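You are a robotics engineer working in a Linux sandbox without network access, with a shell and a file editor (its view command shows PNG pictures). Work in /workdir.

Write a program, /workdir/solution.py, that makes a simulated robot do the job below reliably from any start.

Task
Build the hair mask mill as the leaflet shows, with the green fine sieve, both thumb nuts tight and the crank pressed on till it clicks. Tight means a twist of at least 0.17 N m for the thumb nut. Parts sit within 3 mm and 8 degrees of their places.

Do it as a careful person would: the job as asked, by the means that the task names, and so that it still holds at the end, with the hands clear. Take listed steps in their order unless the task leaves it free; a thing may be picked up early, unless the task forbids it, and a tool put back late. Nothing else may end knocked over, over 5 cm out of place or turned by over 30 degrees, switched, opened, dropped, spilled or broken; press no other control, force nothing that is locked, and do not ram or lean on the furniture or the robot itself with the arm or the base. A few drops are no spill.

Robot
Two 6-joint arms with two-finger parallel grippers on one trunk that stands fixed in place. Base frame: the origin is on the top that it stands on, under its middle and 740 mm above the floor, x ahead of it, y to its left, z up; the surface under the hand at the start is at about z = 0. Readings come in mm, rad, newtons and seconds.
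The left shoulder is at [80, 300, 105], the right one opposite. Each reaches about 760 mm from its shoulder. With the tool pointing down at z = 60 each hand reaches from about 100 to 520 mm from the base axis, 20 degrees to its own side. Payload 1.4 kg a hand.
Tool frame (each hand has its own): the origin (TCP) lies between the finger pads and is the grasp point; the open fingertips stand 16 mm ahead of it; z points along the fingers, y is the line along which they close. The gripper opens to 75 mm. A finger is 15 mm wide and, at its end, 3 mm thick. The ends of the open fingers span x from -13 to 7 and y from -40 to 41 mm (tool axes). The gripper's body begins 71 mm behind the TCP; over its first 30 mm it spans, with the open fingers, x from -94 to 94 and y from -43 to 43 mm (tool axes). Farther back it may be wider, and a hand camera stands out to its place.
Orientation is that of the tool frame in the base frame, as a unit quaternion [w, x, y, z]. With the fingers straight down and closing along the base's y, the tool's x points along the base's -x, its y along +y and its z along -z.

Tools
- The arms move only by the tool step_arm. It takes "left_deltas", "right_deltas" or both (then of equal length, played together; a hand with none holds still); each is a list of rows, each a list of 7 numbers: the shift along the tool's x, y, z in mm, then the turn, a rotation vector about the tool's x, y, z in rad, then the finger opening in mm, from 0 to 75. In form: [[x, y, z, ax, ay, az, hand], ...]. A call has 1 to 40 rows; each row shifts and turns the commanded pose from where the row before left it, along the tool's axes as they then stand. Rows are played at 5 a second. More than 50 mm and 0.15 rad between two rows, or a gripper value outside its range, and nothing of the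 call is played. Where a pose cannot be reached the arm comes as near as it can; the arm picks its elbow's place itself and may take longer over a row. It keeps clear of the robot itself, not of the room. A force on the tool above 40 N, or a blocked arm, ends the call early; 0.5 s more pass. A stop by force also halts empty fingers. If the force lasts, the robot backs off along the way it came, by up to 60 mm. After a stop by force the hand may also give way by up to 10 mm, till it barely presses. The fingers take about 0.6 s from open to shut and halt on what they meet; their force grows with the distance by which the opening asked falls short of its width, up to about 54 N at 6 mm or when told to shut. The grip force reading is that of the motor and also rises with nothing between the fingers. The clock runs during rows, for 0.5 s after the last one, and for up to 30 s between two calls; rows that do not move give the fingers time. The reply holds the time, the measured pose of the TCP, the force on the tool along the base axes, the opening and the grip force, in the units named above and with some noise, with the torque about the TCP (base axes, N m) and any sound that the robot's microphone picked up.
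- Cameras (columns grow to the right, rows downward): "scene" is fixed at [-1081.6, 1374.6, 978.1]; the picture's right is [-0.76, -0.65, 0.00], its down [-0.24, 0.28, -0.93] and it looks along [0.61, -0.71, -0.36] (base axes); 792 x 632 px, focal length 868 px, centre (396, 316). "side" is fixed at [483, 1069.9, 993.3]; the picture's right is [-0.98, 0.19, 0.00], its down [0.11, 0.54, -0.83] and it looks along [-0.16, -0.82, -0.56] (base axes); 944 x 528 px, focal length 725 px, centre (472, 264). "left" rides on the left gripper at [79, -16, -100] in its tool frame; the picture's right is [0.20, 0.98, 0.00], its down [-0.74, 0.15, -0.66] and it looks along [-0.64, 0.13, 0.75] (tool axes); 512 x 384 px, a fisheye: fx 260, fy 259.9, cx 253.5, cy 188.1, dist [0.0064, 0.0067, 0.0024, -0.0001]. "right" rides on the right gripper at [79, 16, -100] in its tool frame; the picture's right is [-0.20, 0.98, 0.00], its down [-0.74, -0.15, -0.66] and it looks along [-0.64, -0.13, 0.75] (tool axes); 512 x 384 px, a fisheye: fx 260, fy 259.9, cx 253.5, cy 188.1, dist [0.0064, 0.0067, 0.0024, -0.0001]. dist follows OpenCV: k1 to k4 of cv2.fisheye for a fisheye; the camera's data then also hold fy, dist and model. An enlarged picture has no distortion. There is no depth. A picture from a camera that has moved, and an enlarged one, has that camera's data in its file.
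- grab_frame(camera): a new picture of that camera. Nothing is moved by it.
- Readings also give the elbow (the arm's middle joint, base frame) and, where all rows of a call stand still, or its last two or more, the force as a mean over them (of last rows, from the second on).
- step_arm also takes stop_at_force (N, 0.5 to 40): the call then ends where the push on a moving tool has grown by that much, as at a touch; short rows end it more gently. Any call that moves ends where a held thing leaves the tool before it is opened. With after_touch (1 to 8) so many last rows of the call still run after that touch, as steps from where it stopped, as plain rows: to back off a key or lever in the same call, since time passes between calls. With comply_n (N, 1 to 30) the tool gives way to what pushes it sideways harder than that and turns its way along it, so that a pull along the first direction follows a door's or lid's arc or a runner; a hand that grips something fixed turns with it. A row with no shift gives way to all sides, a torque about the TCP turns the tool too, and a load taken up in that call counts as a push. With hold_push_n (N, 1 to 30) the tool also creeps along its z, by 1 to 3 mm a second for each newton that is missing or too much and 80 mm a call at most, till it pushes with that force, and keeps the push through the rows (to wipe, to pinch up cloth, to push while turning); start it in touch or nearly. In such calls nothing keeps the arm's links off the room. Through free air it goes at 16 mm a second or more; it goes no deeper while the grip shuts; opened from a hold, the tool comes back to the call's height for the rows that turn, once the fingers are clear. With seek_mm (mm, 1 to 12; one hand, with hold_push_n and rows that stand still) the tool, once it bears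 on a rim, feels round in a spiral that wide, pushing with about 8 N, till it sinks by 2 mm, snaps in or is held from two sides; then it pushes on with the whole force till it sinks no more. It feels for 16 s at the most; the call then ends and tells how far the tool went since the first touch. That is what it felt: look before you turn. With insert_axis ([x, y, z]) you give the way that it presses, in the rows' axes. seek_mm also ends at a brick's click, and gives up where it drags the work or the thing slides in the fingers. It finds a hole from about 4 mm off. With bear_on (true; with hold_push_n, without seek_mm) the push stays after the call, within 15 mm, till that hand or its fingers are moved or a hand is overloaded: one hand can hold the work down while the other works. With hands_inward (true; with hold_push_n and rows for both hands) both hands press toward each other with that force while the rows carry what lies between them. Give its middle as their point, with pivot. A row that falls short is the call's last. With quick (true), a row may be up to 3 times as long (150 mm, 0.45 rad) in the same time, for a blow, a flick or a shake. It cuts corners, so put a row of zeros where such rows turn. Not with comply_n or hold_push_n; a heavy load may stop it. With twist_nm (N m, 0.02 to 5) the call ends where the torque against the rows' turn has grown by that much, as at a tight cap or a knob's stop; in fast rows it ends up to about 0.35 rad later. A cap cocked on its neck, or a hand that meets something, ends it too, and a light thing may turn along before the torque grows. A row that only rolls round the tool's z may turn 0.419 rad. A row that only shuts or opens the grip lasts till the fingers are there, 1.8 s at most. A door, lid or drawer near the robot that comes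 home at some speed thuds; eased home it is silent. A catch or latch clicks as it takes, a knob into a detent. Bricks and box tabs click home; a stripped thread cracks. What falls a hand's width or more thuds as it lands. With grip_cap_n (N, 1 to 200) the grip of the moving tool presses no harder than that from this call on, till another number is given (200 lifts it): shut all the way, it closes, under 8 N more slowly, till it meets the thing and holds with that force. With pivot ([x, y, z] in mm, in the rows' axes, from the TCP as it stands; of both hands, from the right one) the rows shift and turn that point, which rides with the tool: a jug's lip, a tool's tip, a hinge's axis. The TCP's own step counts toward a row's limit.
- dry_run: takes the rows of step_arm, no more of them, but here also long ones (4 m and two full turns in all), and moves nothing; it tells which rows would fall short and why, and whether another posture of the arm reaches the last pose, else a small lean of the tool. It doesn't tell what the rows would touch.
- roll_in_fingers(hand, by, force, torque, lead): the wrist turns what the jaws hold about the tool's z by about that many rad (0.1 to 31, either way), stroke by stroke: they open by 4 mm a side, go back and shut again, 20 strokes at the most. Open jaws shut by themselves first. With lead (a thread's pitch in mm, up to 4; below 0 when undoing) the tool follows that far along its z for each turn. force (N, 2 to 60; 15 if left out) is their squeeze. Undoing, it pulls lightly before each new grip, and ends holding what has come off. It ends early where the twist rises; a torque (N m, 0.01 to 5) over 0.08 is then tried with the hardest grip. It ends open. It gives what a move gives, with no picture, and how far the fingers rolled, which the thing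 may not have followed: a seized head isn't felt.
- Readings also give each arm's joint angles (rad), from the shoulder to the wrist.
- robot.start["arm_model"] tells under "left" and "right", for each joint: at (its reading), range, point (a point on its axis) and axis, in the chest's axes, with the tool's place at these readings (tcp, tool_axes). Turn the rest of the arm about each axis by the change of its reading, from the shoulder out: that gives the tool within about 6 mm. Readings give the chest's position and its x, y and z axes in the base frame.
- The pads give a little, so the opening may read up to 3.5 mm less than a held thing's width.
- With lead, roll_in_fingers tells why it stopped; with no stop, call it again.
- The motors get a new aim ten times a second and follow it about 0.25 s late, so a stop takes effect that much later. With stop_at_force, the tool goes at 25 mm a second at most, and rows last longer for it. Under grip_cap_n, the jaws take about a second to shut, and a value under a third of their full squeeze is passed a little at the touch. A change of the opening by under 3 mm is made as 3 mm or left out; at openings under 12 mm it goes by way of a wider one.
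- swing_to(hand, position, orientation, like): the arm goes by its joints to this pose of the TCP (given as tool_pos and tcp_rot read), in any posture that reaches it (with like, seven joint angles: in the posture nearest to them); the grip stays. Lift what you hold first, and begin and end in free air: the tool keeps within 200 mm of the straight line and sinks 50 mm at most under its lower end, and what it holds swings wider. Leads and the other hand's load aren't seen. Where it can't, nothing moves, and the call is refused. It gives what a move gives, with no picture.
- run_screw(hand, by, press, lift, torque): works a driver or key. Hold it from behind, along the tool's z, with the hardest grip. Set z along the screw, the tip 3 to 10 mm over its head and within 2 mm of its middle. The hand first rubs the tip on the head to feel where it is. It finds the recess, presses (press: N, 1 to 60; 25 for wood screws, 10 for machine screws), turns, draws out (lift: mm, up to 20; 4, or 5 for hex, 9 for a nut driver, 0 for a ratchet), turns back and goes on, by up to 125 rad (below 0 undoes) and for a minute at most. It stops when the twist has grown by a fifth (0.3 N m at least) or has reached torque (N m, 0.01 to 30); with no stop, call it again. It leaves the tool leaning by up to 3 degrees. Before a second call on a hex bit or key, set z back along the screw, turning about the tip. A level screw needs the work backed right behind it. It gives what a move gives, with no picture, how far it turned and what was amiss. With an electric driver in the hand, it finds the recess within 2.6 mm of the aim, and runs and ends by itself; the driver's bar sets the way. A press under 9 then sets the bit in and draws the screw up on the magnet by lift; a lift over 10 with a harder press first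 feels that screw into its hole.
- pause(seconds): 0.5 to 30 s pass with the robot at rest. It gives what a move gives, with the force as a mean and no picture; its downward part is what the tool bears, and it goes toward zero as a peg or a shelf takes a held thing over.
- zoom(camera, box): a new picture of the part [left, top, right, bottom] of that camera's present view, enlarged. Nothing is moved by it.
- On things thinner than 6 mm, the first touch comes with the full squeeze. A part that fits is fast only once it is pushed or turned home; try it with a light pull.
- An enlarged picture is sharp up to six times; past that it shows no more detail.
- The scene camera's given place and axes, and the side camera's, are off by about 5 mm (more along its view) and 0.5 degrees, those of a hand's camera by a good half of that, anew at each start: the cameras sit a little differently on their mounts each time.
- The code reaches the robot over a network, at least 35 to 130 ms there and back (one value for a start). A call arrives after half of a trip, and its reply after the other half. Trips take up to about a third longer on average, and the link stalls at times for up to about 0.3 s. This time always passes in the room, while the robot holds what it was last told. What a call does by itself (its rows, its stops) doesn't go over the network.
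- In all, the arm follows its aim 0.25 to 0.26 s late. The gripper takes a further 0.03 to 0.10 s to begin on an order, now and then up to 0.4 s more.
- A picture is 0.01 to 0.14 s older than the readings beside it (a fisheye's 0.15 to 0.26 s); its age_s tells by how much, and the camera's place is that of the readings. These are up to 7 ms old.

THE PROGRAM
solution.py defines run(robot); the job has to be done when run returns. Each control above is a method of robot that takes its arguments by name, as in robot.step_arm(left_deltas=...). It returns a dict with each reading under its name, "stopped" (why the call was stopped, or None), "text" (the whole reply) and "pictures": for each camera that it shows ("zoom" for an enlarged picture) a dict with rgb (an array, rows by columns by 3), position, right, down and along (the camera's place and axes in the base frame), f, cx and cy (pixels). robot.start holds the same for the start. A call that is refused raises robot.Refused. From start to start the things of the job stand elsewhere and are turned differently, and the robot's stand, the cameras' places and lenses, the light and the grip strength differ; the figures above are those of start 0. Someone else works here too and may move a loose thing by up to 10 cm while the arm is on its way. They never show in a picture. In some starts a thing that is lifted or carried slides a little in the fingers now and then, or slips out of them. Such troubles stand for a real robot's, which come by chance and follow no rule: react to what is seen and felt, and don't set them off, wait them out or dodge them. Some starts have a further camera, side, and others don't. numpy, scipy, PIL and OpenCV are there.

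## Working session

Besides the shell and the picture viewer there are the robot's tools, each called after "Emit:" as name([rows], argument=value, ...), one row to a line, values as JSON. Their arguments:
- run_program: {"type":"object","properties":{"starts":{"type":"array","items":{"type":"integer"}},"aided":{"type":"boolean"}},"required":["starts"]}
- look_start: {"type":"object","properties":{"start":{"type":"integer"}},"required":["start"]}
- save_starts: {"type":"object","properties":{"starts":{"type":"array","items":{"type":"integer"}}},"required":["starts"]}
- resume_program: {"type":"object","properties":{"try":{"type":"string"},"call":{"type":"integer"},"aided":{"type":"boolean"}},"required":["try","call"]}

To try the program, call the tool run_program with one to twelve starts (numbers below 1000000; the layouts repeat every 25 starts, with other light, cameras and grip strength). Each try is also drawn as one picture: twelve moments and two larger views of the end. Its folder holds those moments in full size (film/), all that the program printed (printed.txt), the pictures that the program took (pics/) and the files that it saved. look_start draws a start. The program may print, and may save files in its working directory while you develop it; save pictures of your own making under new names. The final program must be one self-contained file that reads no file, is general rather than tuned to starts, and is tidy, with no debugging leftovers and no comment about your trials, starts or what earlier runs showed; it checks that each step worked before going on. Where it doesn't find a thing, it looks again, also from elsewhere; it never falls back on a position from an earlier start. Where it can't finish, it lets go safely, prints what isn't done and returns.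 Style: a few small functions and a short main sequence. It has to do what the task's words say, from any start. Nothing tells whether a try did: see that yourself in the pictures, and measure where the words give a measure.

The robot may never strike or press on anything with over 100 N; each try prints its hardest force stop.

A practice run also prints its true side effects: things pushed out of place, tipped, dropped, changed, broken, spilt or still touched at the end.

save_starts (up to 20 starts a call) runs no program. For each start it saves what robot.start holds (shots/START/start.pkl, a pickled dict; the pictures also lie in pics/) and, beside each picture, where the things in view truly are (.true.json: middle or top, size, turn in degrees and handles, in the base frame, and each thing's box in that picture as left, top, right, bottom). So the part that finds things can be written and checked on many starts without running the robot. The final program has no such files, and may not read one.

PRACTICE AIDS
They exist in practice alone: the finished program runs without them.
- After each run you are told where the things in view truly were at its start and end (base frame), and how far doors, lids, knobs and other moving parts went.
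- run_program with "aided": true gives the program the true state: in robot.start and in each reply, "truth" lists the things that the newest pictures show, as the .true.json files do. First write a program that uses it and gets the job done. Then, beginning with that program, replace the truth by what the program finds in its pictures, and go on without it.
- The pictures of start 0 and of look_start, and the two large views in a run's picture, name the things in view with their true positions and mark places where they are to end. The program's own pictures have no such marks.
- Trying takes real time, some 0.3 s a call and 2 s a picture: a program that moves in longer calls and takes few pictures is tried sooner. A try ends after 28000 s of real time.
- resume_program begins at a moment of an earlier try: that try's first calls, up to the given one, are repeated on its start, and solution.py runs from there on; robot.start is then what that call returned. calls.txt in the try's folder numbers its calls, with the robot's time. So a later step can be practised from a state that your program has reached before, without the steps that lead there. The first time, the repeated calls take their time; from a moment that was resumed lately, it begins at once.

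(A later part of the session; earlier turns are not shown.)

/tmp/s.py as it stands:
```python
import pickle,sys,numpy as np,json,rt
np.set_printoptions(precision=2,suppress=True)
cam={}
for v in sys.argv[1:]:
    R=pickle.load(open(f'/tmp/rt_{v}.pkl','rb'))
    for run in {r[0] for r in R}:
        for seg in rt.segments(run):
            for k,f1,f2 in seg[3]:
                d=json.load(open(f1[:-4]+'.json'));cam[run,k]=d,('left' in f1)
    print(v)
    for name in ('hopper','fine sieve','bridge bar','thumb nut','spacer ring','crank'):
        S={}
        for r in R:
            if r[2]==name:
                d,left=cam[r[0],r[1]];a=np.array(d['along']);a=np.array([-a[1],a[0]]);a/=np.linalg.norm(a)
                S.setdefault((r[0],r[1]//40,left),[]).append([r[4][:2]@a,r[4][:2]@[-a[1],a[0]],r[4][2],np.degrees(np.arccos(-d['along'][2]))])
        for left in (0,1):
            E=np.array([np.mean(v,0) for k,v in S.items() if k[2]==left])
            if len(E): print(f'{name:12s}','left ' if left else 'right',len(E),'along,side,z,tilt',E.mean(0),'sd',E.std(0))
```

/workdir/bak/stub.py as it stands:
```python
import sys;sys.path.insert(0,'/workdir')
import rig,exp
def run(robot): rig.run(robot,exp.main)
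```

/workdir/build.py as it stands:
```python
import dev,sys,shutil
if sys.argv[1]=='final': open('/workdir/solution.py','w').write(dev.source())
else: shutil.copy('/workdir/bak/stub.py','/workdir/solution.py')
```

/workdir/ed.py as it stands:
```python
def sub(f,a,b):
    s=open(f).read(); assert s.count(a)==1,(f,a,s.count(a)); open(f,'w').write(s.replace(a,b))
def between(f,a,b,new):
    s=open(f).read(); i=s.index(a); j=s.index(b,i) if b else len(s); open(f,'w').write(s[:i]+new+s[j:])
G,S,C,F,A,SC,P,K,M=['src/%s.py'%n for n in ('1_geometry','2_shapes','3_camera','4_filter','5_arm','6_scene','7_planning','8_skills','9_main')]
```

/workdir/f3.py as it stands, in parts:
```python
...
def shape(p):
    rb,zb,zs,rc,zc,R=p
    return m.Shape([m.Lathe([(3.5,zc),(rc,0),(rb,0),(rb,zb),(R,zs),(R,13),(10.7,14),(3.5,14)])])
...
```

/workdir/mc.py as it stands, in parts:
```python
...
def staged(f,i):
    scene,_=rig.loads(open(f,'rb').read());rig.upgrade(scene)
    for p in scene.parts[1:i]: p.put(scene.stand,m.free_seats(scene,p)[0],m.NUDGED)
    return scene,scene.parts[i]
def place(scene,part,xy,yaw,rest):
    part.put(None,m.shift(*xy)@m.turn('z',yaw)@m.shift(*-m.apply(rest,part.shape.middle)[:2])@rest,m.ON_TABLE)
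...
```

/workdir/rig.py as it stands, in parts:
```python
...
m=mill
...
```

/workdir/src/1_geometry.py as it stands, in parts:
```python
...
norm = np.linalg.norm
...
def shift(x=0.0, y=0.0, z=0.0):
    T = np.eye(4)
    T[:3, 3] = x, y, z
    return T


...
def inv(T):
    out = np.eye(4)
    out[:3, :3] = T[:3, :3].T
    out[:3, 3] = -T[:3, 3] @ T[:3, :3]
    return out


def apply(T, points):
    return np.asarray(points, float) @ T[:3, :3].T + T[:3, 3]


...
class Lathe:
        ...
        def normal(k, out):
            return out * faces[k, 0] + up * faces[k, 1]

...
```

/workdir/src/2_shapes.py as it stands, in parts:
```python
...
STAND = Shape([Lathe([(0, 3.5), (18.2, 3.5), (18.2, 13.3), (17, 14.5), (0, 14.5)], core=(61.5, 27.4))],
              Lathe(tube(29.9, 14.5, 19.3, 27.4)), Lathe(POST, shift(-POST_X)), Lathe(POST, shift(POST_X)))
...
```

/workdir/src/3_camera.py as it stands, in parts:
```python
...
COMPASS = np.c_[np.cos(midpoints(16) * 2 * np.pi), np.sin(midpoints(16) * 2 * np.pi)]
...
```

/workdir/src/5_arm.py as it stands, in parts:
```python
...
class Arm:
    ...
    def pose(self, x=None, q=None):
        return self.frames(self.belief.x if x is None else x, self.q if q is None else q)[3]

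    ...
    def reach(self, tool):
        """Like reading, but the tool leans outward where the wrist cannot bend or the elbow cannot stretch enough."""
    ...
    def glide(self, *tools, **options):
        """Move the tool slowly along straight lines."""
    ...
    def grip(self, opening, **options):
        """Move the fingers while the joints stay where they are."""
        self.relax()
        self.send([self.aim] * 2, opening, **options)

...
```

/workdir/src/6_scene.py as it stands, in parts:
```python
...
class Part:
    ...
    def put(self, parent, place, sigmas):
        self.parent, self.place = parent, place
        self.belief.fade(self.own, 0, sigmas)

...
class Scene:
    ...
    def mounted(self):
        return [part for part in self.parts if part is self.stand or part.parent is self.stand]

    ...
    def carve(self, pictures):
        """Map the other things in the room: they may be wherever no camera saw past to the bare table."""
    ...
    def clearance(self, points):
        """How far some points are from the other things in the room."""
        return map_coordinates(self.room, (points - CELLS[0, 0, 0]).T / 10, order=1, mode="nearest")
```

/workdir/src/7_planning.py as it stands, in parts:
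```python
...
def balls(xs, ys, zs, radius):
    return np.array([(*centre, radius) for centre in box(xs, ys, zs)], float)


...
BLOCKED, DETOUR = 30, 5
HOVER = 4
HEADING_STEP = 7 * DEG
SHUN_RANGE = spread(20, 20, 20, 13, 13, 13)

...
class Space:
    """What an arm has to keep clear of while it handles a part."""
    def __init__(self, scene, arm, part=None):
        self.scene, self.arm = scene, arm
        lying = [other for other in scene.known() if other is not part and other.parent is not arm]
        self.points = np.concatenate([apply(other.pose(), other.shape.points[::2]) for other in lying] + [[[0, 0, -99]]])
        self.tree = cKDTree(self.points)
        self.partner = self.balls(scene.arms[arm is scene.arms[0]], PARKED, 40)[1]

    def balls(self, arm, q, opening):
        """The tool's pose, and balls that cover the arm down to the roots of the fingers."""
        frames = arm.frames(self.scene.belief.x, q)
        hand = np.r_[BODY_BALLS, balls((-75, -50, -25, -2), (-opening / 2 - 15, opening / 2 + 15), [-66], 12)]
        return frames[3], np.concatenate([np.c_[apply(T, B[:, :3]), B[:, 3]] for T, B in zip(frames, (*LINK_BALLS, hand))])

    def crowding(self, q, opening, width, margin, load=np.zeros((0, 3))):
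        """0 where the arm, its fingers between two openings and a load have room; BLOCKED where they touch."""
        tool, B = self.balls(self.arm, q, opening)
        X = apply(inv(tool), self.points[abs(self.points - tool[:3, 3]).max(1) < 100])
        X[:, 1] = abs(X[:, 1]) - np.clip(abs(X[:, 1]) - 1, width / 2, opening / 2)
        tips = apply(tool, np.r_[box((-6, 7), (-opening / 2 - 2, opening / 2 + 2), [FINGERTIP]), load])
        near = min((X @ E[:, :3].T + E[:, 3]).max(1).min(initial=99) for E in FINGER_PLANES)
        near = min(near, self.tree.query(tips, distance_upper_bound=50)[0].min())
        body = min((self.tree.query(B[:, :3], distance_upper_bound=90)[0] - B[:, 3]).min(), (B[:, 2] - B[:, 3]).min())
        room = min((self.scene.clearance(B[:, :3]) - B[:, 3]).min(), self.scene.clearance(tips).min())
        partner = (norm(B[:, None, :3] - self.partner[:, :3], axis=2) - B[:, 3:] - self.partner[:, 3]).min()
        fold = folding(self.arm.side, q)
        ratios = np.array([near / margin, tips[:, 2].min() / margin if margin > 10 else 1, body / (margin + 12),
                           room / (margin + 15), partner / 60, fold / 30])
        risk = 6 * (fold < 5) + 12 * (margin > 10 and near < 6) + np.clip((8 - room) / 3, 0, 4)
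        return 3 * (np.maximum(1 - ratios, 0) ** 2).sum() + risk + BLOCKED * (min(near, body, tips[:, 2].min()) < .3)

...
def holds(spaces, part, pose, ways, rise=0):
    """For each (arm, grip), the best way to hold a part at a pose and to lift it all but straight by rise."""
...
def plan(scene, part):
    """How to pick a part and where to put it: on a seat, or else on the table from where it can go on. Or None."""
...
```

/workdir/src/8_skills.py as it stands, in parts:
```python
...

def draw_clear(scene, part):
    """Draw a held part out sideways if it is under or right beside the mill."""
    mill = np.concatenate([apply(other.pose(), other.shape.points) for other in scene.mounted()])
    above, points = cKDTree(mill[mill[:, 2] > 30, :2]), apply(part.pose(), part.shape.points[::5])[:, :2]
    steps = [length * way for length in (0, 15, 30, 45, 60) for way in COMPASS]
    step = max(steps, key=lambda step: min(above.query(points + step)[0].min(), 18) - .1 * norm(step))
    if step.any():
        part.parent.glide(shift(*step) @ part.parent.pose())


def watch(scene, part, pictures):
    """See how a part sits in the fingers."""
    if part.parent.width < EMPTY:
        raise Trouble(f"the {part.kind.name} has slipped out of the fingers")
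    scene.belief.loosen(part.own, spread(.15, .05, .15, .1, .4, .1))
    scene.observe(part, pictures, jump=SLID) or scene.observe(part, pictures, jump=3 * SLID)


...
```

```bash
cd /workdir; cat > q2.py <<'EOF'
from ed import *
sub(P,'''HOVER = 4
''','''HOVER = 4
EAVES, EAVES_ROOM = 120, 22  # a hand lower than the hopper's ears would hook them as it rises, unless it has this much room
''')
sub(P,'''        self.tree = cKDTree(self.points)
''','''        self.tree = cKDTree(self.points)
        loose = [apply(other.pose(), other.shape.points[::2]) for other in lying if other.parent is scene.stand]
        self.eaves = cKDTree(np.vstack([X[X[:, 2] > EAVES - 15, :2] for X in loose] + [[[-999, 0]]]))
''')
sub(P,'''    def crowding(self, q,''','''    def berth(self, B):
        """How far sideways those of some balls that are low enough to get under the mill's loose parts are from them."""
        low = B[B[:, 2] < EAVES]
        return (self.eaves.query(low[:, :2], distance_upper_bound=70)[0] - low[:, 3]).min(initial=99)

    def crowding(self, q,''')
sub(P,'''        return 3 * (np.maximum(1 - ratios''','''        risk += 15 * np.clip(1 - self.berth(B) / EAVES_ROOM, 0, 1)
        return 3 * (np.maximum(1 - ratios''')
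between(K,'def draw_clear(','def watch(','''def draw_clear(scene, part):
    """Draw a held part out sideways if it or the hand is under or right beside the mill."""
    arm, space = part.parent, Space(scene, part.parent, part)
    mill = np.concatenate([apply(other.pose(), other.shape.points) for other in scene.mounted()])
    above, points = cKDTree(mill[mill[:, 2] > 30, :2]), apply(part.pose(), part.shape.points[::5])[:, :2]
    hand = space.balls(arm, arm.q, arm.width)[1]

    def merit(step):
        return min(above.query(points + step)[0].min(), 18) + min(space.berth(hand + [*step, 0, 0]), EAVES_ROOM) - .1 * norm(step)

    step = max((length * way for length in (0, 15, 30, 45, 60) for way in COMPASS), key=merit)
    if step.any():
        arm.glide(shift(*step) @ arm.pose())


''')
EOF
./r q2.py; diff -r src bak/c18 | head -60; cat dev.py
cat > q3.py <<'EOF'
"""q3.py k n : plans with and without the eaves term, nominal places and places near the mill"""
import rig,glob,sys,time,numpy as np,mc
from rig import m
fs=sorted(glob.glob('runs/049*/ck/*mount1.pkl')+glob.glob('runs/051*/ck/*mount1.pkl'))[int(sys.argv[1])::int(sys.argv[2])]
def berth(scene,part,h):
    sp=m.Space(scene,h.arm,part);m.EAVES=120
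    q=h.arm.reach(h.pose@h.grip.tool);return sp.berth(sp.balls(h.arm,q,h.grip.opening)[1])
B=m.Space.berth
def both(scene,part):
    out=[]
    for on in (0,1):
        m.Space.berth=B if on else (lambda s,b:99)
        t=time.process_time();p=m.plan(scene,part);t=time.process_time()-t;m.Space.berth=B
        out.append(p and (p[0].arm.name[0],p[1].seat is not None,round(p[0].cost,1),round(p[1].cost,1),round(min(berth(scene,part,p[0]),99)),round(min(berth(scene,part,p[1]),99)),round(t,1)))
    return out
for f in fs:
    for i in range(3,10):
        scene,part=mc.staged(f,i)
        if sys.argv[3]=='near':
            if i in (3,7,8): continue
            rnd=np.random.default_rng(i*1000+int(f[14:17]));sp=m.Space(scene,scene.arms[0],part)
            for _ in range(500):
                mc.place(scene,part,scene.stand.pose()[:2,3]+rnd.normal(size=2)*80,rnd.uniform(0,6.28),np.eye(4));X=m.apply(part.pose(),part.shape.points[::5])
                if 12<sp.tree.query(X)[0].min()<60 and scene.clearance(X).min()>5 and not m.STAND.holds(m.apply(m.inv(scene.stand.pose()),X)).any(): break
            scene.carve([])
        a,b=both(scene,part)
        if not a or not b or a[:6]!=b[:6]: print(f[5:17],part.kind.name,a,b,flush=True)
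    print('.',f[5:17],flush=True)
EOF
(timeout 400 ./r q3.py 0 2 nom > a.txt 2>&1 &  timeout 400 ./r q3.py 1 2 nom > b.txt 2>&1; wait); cat a.txt b.txt
```

```text
diff -r src/7_planning.py bak/c18/7_planning.py
17d16
< EAVES, EAVES_ROOM = 120, 22  # a hand lower than the hopper's ears would hook them as it rises, unless it has this much room
45,46d43
<         loose = [apply(other.pose(), other.shape.points[::2]) for other in lying if other.parent is scene.stand]
<         self.eaves = cKDTree(np.vstack([X[X[:, 2] > EAVES - 15, :2] for X in loose] + [[[-999, 0]]]))
55,59d51
<     def berth(self, B):
<         """How far sideways those of some balls that are low enough to get under the mill's loose parts are from them."""
<         low = B[B[:, 2] < EAVES]
<         return (self.eaves.query(low[:, :2], distance_upper_bound=70)[0] - low[:, 3]).min(initial=99)
< 
75d66
<         risk += 15 * np.clip(1 - self.berth(B) / EAVES_ROOM, 0, 1)
diff -r src/8_skills.py bak/c18/8_skills.py
154,155c154
<     """Draw a held part out sideways if it or the hand is under or right beside the mill."""
<     arm, space = part.parent, Space(scene, part.parent, part)
---
>     """Draw a held part out sideways if it is under or right beside the mill."""
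158,163c157,158
<     hand = space.balls(arm, arm.q, arm.width)[1]
< 
<     def merit(step):
<         return min(above.query(points + step)[0].min(), 18) + min(space.berth(hand + [*step, 0, 0]), EAVES_ROOM) - .1 * norm(step)
< 
<     step = max((length * way for length in (0, 15, 30, 45, 60) for way in COMPASS), key=merit)
---
>     steps = [length * way for length in (0, 15, 30, 45, 60) for way in COMPASS]
>     step = max(steps, key=lambda step: min(above.query(points + step)[0].min(), 18) - .1 * norm(step))
165c160
<         arm.glide(shift(*step) @ arm.pose())
---
>         part.parent.glide(shift(*step) @ part.parent.pose())
import glob,os,pickle,sys
def source(): return '\n\n'.join(open(f).read() for f in sorted(glob.glob('/workdir/src/*.py')))
def load(g):
    for f in sorted(glob.glob('/workdir/src/*.py')): exec(compile(open(f).read(),f,'exec'),g)
049_start401 thumb nut ('r', True, np.float64(0.2), np.float64(1.3), 22, 99, 0.7) ('r', True, np.float64(0.2), np.float64(1.3), 23, 99, 0.8)
. 049_start401
. 049_start404
049_start408 thumb nut ('r', True, np.float64(1.0), np.float64(1.3), 6, 99, 0.9) ('r', True, np.float64(1.3), np.float64(1.3), 37, 99, 0.9)
. 049_start408
049_start413 fine sieve ('r', True, np.float64(0.1), np.float64(0.1), 19, 99, 1.3) ('l', True, np.float64(0.1), np.float64(0.6), 35, 99, 1.5)
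049_start413 crank ('r', False, np.float64(11.2), np.float64(0.4), 12, 99, 3.0) ('l', False, np.float64(3.3), np.float64(0.0), 99, 27, 2.9)
. 049_start413
. 049_start415
049_start420 bridge bar ('l', True, np.float64(3.2), np.float64(0.6), -5, 99, 0.3) ('l', False, np.float64(5.6), np.float64(5.6), 27, 99, 5.9)
. 049_start420
051_start601 thumb nut ('l', True, np.float64(0.3), np.float64(1.3), 19, 99, 1.0) ('r', True, np.float64(0.2), np.float64(1.3), 23, 99, 1.0)
. 051_start601
051_start605 thumb nut ('l', True, np.float64(0.1), np.float64(1.1), 18, 99, 1.3) ('l', True, np.float64(0.1), np.float64(1.1), 32, 99, 1.4)
. 051_start605
051_start612 bridge bar ('l', True, np.float64(1.8), np.float64(4.8), 19, 99, 0.3) ('l', True, np.float64(4.1), np.float64(4.8), 19, 99, 0.3)
051_start612 thumb nut ('l', True, np.float64(1.1), np.float64(1.3), 15, 99, 1.6) ('l', True, np.float64(2.1), np.float64(1.8), 30, 99, 1.6)
051_start612 crank ('l', False, np.float64(7.3), np.float64(0.3), 99, 99, 0.6) ('l', False, np.float64(7.3), np.float64(0.0), 99, 99, 0.7)
. 051_start612
. 051_start615
051_start617 bridge bar ('r', True, np.float64(0.2), np.float64(0.3), 18, 99, 0.4) ('r', True, np.float64(2.7), np.float64(0.3), 18, 99, 0.4)
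051_start617 thumb nut ('r', True, np.float64(3.5), np.float64(2.3), 19, 99, 0.8) ('r', True, np.float64(5.6), np.float64(2.3), 19, 99, 0.9)
. 051_start617
049_start402 fine sieve ('r', True, np.float64(0.2), np.float64(0.1), 18, 99, 1.2) ('r', True, np.float64(0.5), np.float64(0.6), 26, 99, 1.3)
049_start402 bridge bar ('l', True, np.float64(4.1), np.float64(1.2), 0, 99, 0.6) ('l', False, np.float64(7.0), np.float64(6.0), 21, 99, 4.7)
. 049_start402
049_start406 spacer ring ('r', True, np.float64(2.8), np.float64(1.2), 4, 99, 1.6) ('r', True, np.float64(2.9), np.float64(2.2), 25, 99, 1.6)
. 049_start406
049_start410 bridge bar ('l', True, np.float64(1.5), np.float64(1.2), -6, 99, 0.6) ('r', True, np.float64(13.2), np.float64(3.5), 23, 99, 1.8)
. 049_start410
. 049_start414
049_start417 bridge bar ('r', True, np.float64(0.2), np.float64(0.3), 18, 99, 0.4) ('r', True, np.float64(2.8), np.float64(0.3), 18, 99, 0.4)
049_start417 thumb nut ('r', True, np.float64(2.5), np.float64(2.3), 13, 99, 0.8) ('r', True, np.float64(4.6), np.float64(2.8), 43, 99, 0.8)
. 049_start417
. 049_start423
. 051_start603
. 051_start609
051_start614 fine sieve ('r', True, np.float64(0.6), np.float64(0.6), 21, 99, 0.8) ('r', True, np.float64(0.6), np.float64(0.6), 42, 99, 0.8)
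. 051_start614
051_start616 fine sieve ('r', True, np.float64(0.1), np.float64(0.1), 21, 99, 0.8) ('r', True, np.float64(0.1), np.float64(0.1), 24, 99, 0.9)
051_start616 thumb nut ('r', True, np.float64(0.6), np.float64(1.2), 18, 99, 1.4) ('r', True, np.float64(1.0), np.float64(0.9), 23, 99, 1.5)
051_start616 thumb nut ('l', True, np.float64(3.3), np.float64(1.9), 16, 99, 0.7) ('r', True, np.float64(5.6), np.float64(2.7), 19, 99, 0.8)
051_start616 crank ('r', False, np.float64(0.1), np.float64(0.2), 99, 11, 0.4) ('l', False, np.float64(0.6), np.float64(0.0), 99, 99, 0.4)
. 051_start616
051_start621 bridge bar ('r', True, np.float64(5.7), np.float64(2.9), 1, 99, 0.7) ('r', True, np.float64(10.8), np.float64(7.7), 13, 99, 3.0)
. 051_start621
```

```bash
cd /workdir; cat > q2.py <<'EOF'
from ed import *
sub(P,'risk += 15 * np.clip(1 - self.berth(B)','risk += 8 * np.clip(1 - self.berth(B)')
EOF
./r q2.py
cat > q4.py <<'EOF'
"""q4.py k n mode: what draw_clear does after the planned pick"""
import rig,glob,sys,time,numpy as np,mc
from rig import m
fs=sorted(glob.glob('runs/049*/ck/*mount1.pkl')+glob.glob('runs/051*/ck/*mount1.pkl'))[int(sys.argv[1])::int(sys.argv[2])]
B=m.Space.berth
def show(tag,scene,part):
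    m.Space.berth=lambda s,b:99;old=m.plan(scene,part);m.Space.berth=B
    p=m.plan(scene,part)
    if not p: return print(tag,'NONE','old',bool(old),flush=True)
    h=p[0];arm=h.arm;q0,w0=arm.q,arm.width
    arm.q=arm.reach(m.shift(z=20)@h.pose@h.grip.tool);arm.width=h.grip.width
    part.put(arm,m.inv(h.grip.tool),m.NUDGED);sp=m.Space(scene,arm,part);got=[]
    arm.glide=lambda T:got.append(T)
    t=time.process_time();m.draw_clear(scene,part);t=time.process_time()-t
    b0=sp.berth(sp.balls(arm,arm.q,arm.width)[1])
    if got:
        q=arm.reach(got[0]);step=(got[0]-arm.pose())[:2,3];X=m.apply(part.pose(),part.shape.points[::5])
        print(tag,part.kind.name,arm.name,p[1].seat is not None,'cost %.1f %.1f'%(h.cost,p[1].cost),'berth %.0f'%b0,'step',step.round(),
          'UNREACHABLE' if q is None else 'after %.0f crowd %.1f -> %.1f partgap %.0f -> %.0f room %.0f -> %.0f'%(min(99,sp.berth(sp.balls(arm,q,arm.width)[1])),sp.crowding(arm.q,arm.width,arm.width,6),sp.crowding(q,arm.width,arm.width,6),sp.tree.query(X)[0].min(),sp.tree.query(X+[*step,0])[0].min(),scene.clearance(X).min(),scene.clearance(X+[*step,0]).min()),'t %.2f'%t,flush=True)
for f in fs:
    for i in range(3,10):
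        scene,part=mc.staged(f,i)
        if sys.argv[3]=='near':
            if i in (7,8): continue
            rnd=np.random.default_rng(i*1000+int(f[14:17]));sp=m.Space(scene,scene.arms[0],part)
            for _ in range(500):
                mc.place(scene,part,scene.stand.pose()[:2,3]+rnd.normal(size=2)*80,rnd.uniform(0,6.28),np.eye(4));X=m.apply(part.pose(),part.shape.points[::5])
                if 12<sp.tree.query(X)[0].min()<60 and scene.clearance(X).min()>5 and not m.STAND.holds(m.apply(m.inv(scene.stand.pose()),X)).any(): break
            scene.carve([])
        show(f[5:17],scene,part)
EOF
(timeout 280 ./r q4.py 0 2 nom > a.txt 2>&1 &  timeout 280 ./r q4.py 1 2 nom > b.txt 2>&1; wait); cat a.txt b.txt; echo ==== ; (timeout 280 ./r q4.py 0 4 near > a.txt 2>&1 &  timeout 280 ./r q4.py 1 4 near > b.txt 2>&1; wait); cat a.txt b.txt
```

```text
049_start420 bridge bar left True cost 11.2 0.6 berth -5 step [ 6. 29.] after 25 crowd 10.6 -> 0.0 partgap 31 -> 58 room 72 -> 100 t 0.03
051_start617 bridge bar right True cost 1.6 0.3 berth 18 step [12.  8.] after 26 crowd 1.3 -> 0.0 partgap 73 -> 83 room 46 -> 49 t 0.02
051_start617 thumb nut right True cost 4.6 2.3 berth 19 step [15.  3.] after 24 crowd 2.2 -> 8.7 partgap 116 -> 130 room 29 -> 17 t 0.03
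049_start402 bridge bar left True cost 11.8 1.2 berth 11 step [15.  3.] after 26 crowd 4.7 -> 0.0 partgap 29 -> 44 room 79 -> 65 t 0.02
049_start410 bridge bar left True cost 9.5 1.2 berth -6 step [25. 17.] after 24 crowd 8.5 -> 1.2 partgap 39 -> 53 room 33 -> 8 t 0.03
049_start417 bridge bar right True cost 1.6 0.3 berth 18 step [12.  8.] after 26 crowd 1.4 -> 0.0 partgap 73 -> 82 room 44 -> 47 t 0.02
051_start616 thumb nut left True cost 5.5 1.9 berth 16 step [15.  3.] after 29 crowd 2.9 -> 8.1 partgap 110 -> 125 room 31 -> 18 t 0.02
051_start621 bridge bar right True cost 8.0 7.7 berth 19 step [15.  3.] after 32 crowd 1.1 -> 0.0 partgap 35 -> 50 room 68 -> 53 t 0.03
====
049_start415 bridge bar left True cost 6.3 0.3 berth 33 step [-3. 15.] after 44 crowd 0.2 -> 0.0 partgap 20 -> 22 room 100 -> 90 t 0.02
051_start601 bridge bar left True cost 9.5 1.0 berth 9 step [15.  3.] after 24 crowd 6.1 -> 0.0 partgap 16 -> 20 room 72 -> 60 t 0.02
051_start612 crank right True cost 10.8 1.9 berth 0 step [ -6. -29.] after 26 crowd 10.0 -> 0.0 partgap 27 -> 38 room 68 -> 74 t 0.03
049_start402 thumb nut left True cost 11.7 1.5 berth 12 step [15.  3.] after 22 crowd 6.4 -> 6.2 partgap 33 -> 47 room 97 -> 82 t 0.02
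051_start603 crank right False cost 3.0 1.2 berth 17 step [ -3. -15.] after 23 crowd 2.0 -> 0.0 partgap 52 -> 50 room 53 -> 59 t 0.03
```

```bash
cd /workdir; cat > q2.py <<'EOF'
from ed import *
between(K,'def draw_clear(','def watch(','''def draw_clear(scene, part):
    """Draw a held part out sideways if it or the hand is under or right beside the mill."""
    arm, space = part.parent, Space(scene, part.parent, part)
    mill = np.concatenate([apply(other.pose(), other.shape.points) for other in scene.mounted()])
    above, points = cKDTree(mill[mill[:, 2] > 30, :2]), apply(part.pose(), part.shape.points[::5])

    def nearness(step):
        return max(EAVES_ROOM - above.query(points[:, :2] + step)[0].min(), 0)

    def cost(step):
        q = arm.reach(shift(*step) @ arm.pose())
        crowding = BLOCKED if q is None else space.crowding(q, arm.width, arm.width, 6, apply(inv(arm.pose()), points))
        return nearness(step) + 2 * crowding + .1 * norm(step)

    if nearness(0) > 5 or space.berth(space.balls(arm, arm.q, arm.width)[1]) < EAVES_ROOM - 5:
        step = min((length * way for length in (0, 15, 30, 45, 60) for way in COMPASS), key=cost)
        arm.glide(shift(*step) @ arm.pose())


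''')
EOF
./r q2.py; sed -i 's/m.Space.berth=lambda s,b:99;old=m.plan(scene,part);m.Space.berth=B/old=None/' q4.py
(timeout 280 ./r q4.py 0 2 nom > a.txt 2>&1 &  timeout 280 ./r q4.py 1 2 nom > b.txt 2>&1; wait); cat a.txt b.txt; echo ==== ; (timeout 280 ./r q4.py 0 2 near > a.txt 2>&1 &  timeout 280 ./r q4.py 1 2 near > b.txt 2>&1; wait); cat a.txt b.txt
```

```text
049_start420 bridge bar left True cost 11.2 0.6 berth -5 step [ 6. 29.] after 25 crowd 10.6 -> 0.0 partgap 31 -> 58 room 72 -> 100 t 0.13
049_start402 bridge bar left True cost 11.8 1.2 berth 11 step [ 8. 12.] after 23 crowd 4.7 -> 0.0 partgap 29 -> 39 room 79 -> 71 t 0.31
049_start410 bridge bar left True cost 9.5 1.2 berth -6 step [17. 25.] after 23 crowd 8.5 -> 0.2 partgap 39 -> 48 room 33 -> 17 t 0.19
051_start616 thumb nut left True cost 5.5 1.9 berth 16 step [-8. 12.] after 22 crowd 2.9 -> 0.0 partgap 110 -> 102 room 31 -> 34 t 0.13
====
049_start415 bridge bar left True cost 6.3 0.3 berth 33 step [-15.  -3.] after 45 crowd 0.2 -> 0.0 partgap 20 -> 33 room 100 -> 89 t 0.16
049_start420 bridge bar right True cost 6.8 0.8 berth 8 step [25. 37.] after 21 crowd 6.5 -> 1.1 partgap 22 -> 47 room 63 -> 38 t 0.18
051_start601 bridge bar left True cost 9.5 1.0 berth 9 step [15.  3.] after 24 crowd 6.1 -> 0.0 partgap 16 -> 20 room 72 -> 60 t 0.26
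051_start612 crank right True cost 10.8 1.9 berth 0 step [ -6. -29.] after 26 crowd 10.0 -> 0.0 partgap 27 -> 38 room 68 -> 74 t 0.19
049_start402 thumb nut left True cost 11.7 1.5 berth 12 step [  8. -12.] after 21 crowd 6.4 -> 1.6 partgap 33 -> 41 room 97 -> 88 t 0.31
051_start603 crank right False cost 3.0 1.2 berth 17 step [ -3. -15.] after 23 crowd 2.0 -> 0.0 partgap 52 -> 50 room 53 -> 59 t 0.16
```

```bash
cd /workdir; cat > q2.py <<'EOF'
from ed import *
sub(K,'''        step = min((length * way for length in (0, 15, 30, 45, 60) for way in COMPASS), key=cost)
        arm.glide(shift(*step) @ arm.pose())
''','''        step = min((length * way for length in (0, 15, 30, 45, 60) for way in COMPASS), key=cost)
        if step.any():
            arm.glide(shift(*step) @ arm.pose())
''')
sub(P,'''EAVES, EAVES_ROOM = 120, 22  # a hand lower than the hopper's ears would hook them as it rises, unless it has this much room
''','''EAVES, EAVES_ROOM = 120, 22  # the height of the hopper's ears, and the room a hand below them needs to rise past them
''')
sub(P,'''"""How far sideways those of some balls that are low enough to get under the mill's loose parts are from them."""''','''"""How far sideways the balls that are low enough to hook the mill's loose parts are from them."""''')
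EOF
./r q2.py; ./r build.py final; cp -r src bak/c19; cp solution.py bak/sol_e.py; diff bak/sol_d.py solution.py; python -m pyflakes solution.py 2>&1 | head; python -c "import solution"; awk 'length>125' solution.py | wc -l
```

```text
1112a1113
> EAVES, EAVES_ROOM = 120, 22  # the height of the hopper's ears, and the room a hand below them needs to rise past them
1139a1141,1142
>         loose = [apply(other.pose(), other.shape.points[::2]) for other in lying if other.parent is scene.stand]
>         self.eaves = cKDTree(np.vstack([X[X[:, 2] > EAVES - 15, :2] for X in loose] + [[[-999, 0]]]))
1147a1151,1155
>     def berth(self, B):
>         """How far sideways the balls that are low enough to hook the mill's loose parts are from them."""
>         low = B[B[:, 2] < EAVES]
>         return (self.eaves.query(low[:, :2], distance_upper_bound=70)[0] - low[:, 3]).min(initial=99)
> 
1162a1171
>         risk += 8 * np.clip(1 - self.berth(B) / EAVES_ROOM, 0, 1)
1475c1484,1485
<     """Draw a held part out sideways if it is under or right beside the mill."""
---
>     """Draw a held part out sideways if it or the hand is under or right beside the mill."""
>     arm, space = part.parent, Space(scene, part.parent, part)
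1477,1481c1487,1500
<     above, points = cKDTree(mill[mill[:, 2] > 30, :2]), apply(part.pose(), part.shape.points[::5])[:, :2]
<     steps = [length * way for length in (0, 15, 30, 45, 60) for way in COMPASS]
<     step = max(steps, key=lambda step: min(above.query(points + step)[0].min(), 18) - .1 * norm(step))
<     if step.any():
<         part.parent.glide(shift(*step) @ part.parent.pose())
---
>     above, points = cKDTree(mill[mill[:, 2] > 30, :2]), apply(part.pose(), part.shape.points[::5])
> 
>     def nearness(step):
>         return max(EAVES_ROOM - above.query(points[:, :2] + step)[0].min(), 0)
> 
>     def cost(step):
>         q = arm.reach(shift(*step) @ arm.pose())
>         crowding = BLOCKED if q is None else space.crowding(q, arm.width, arm.width, 6, apply(inv(arm.pose()), points))
>         return nearness(step) + 2 * crowding + .1 * norm(step)
> 
>     if nearness(0) > 5 or space.berth(space.balls(arm, arm.q, arm.width)[1]) < EAVES_ROOM - 5:
>         step = min((length * way for length in (0, 15, 30, 45, 60) for way in COMPASS), key=cost)
>         if step.any():
>             arm.glide(shift(*step) @ arm.pose())
python3.13: No module named pyflakes
1
```

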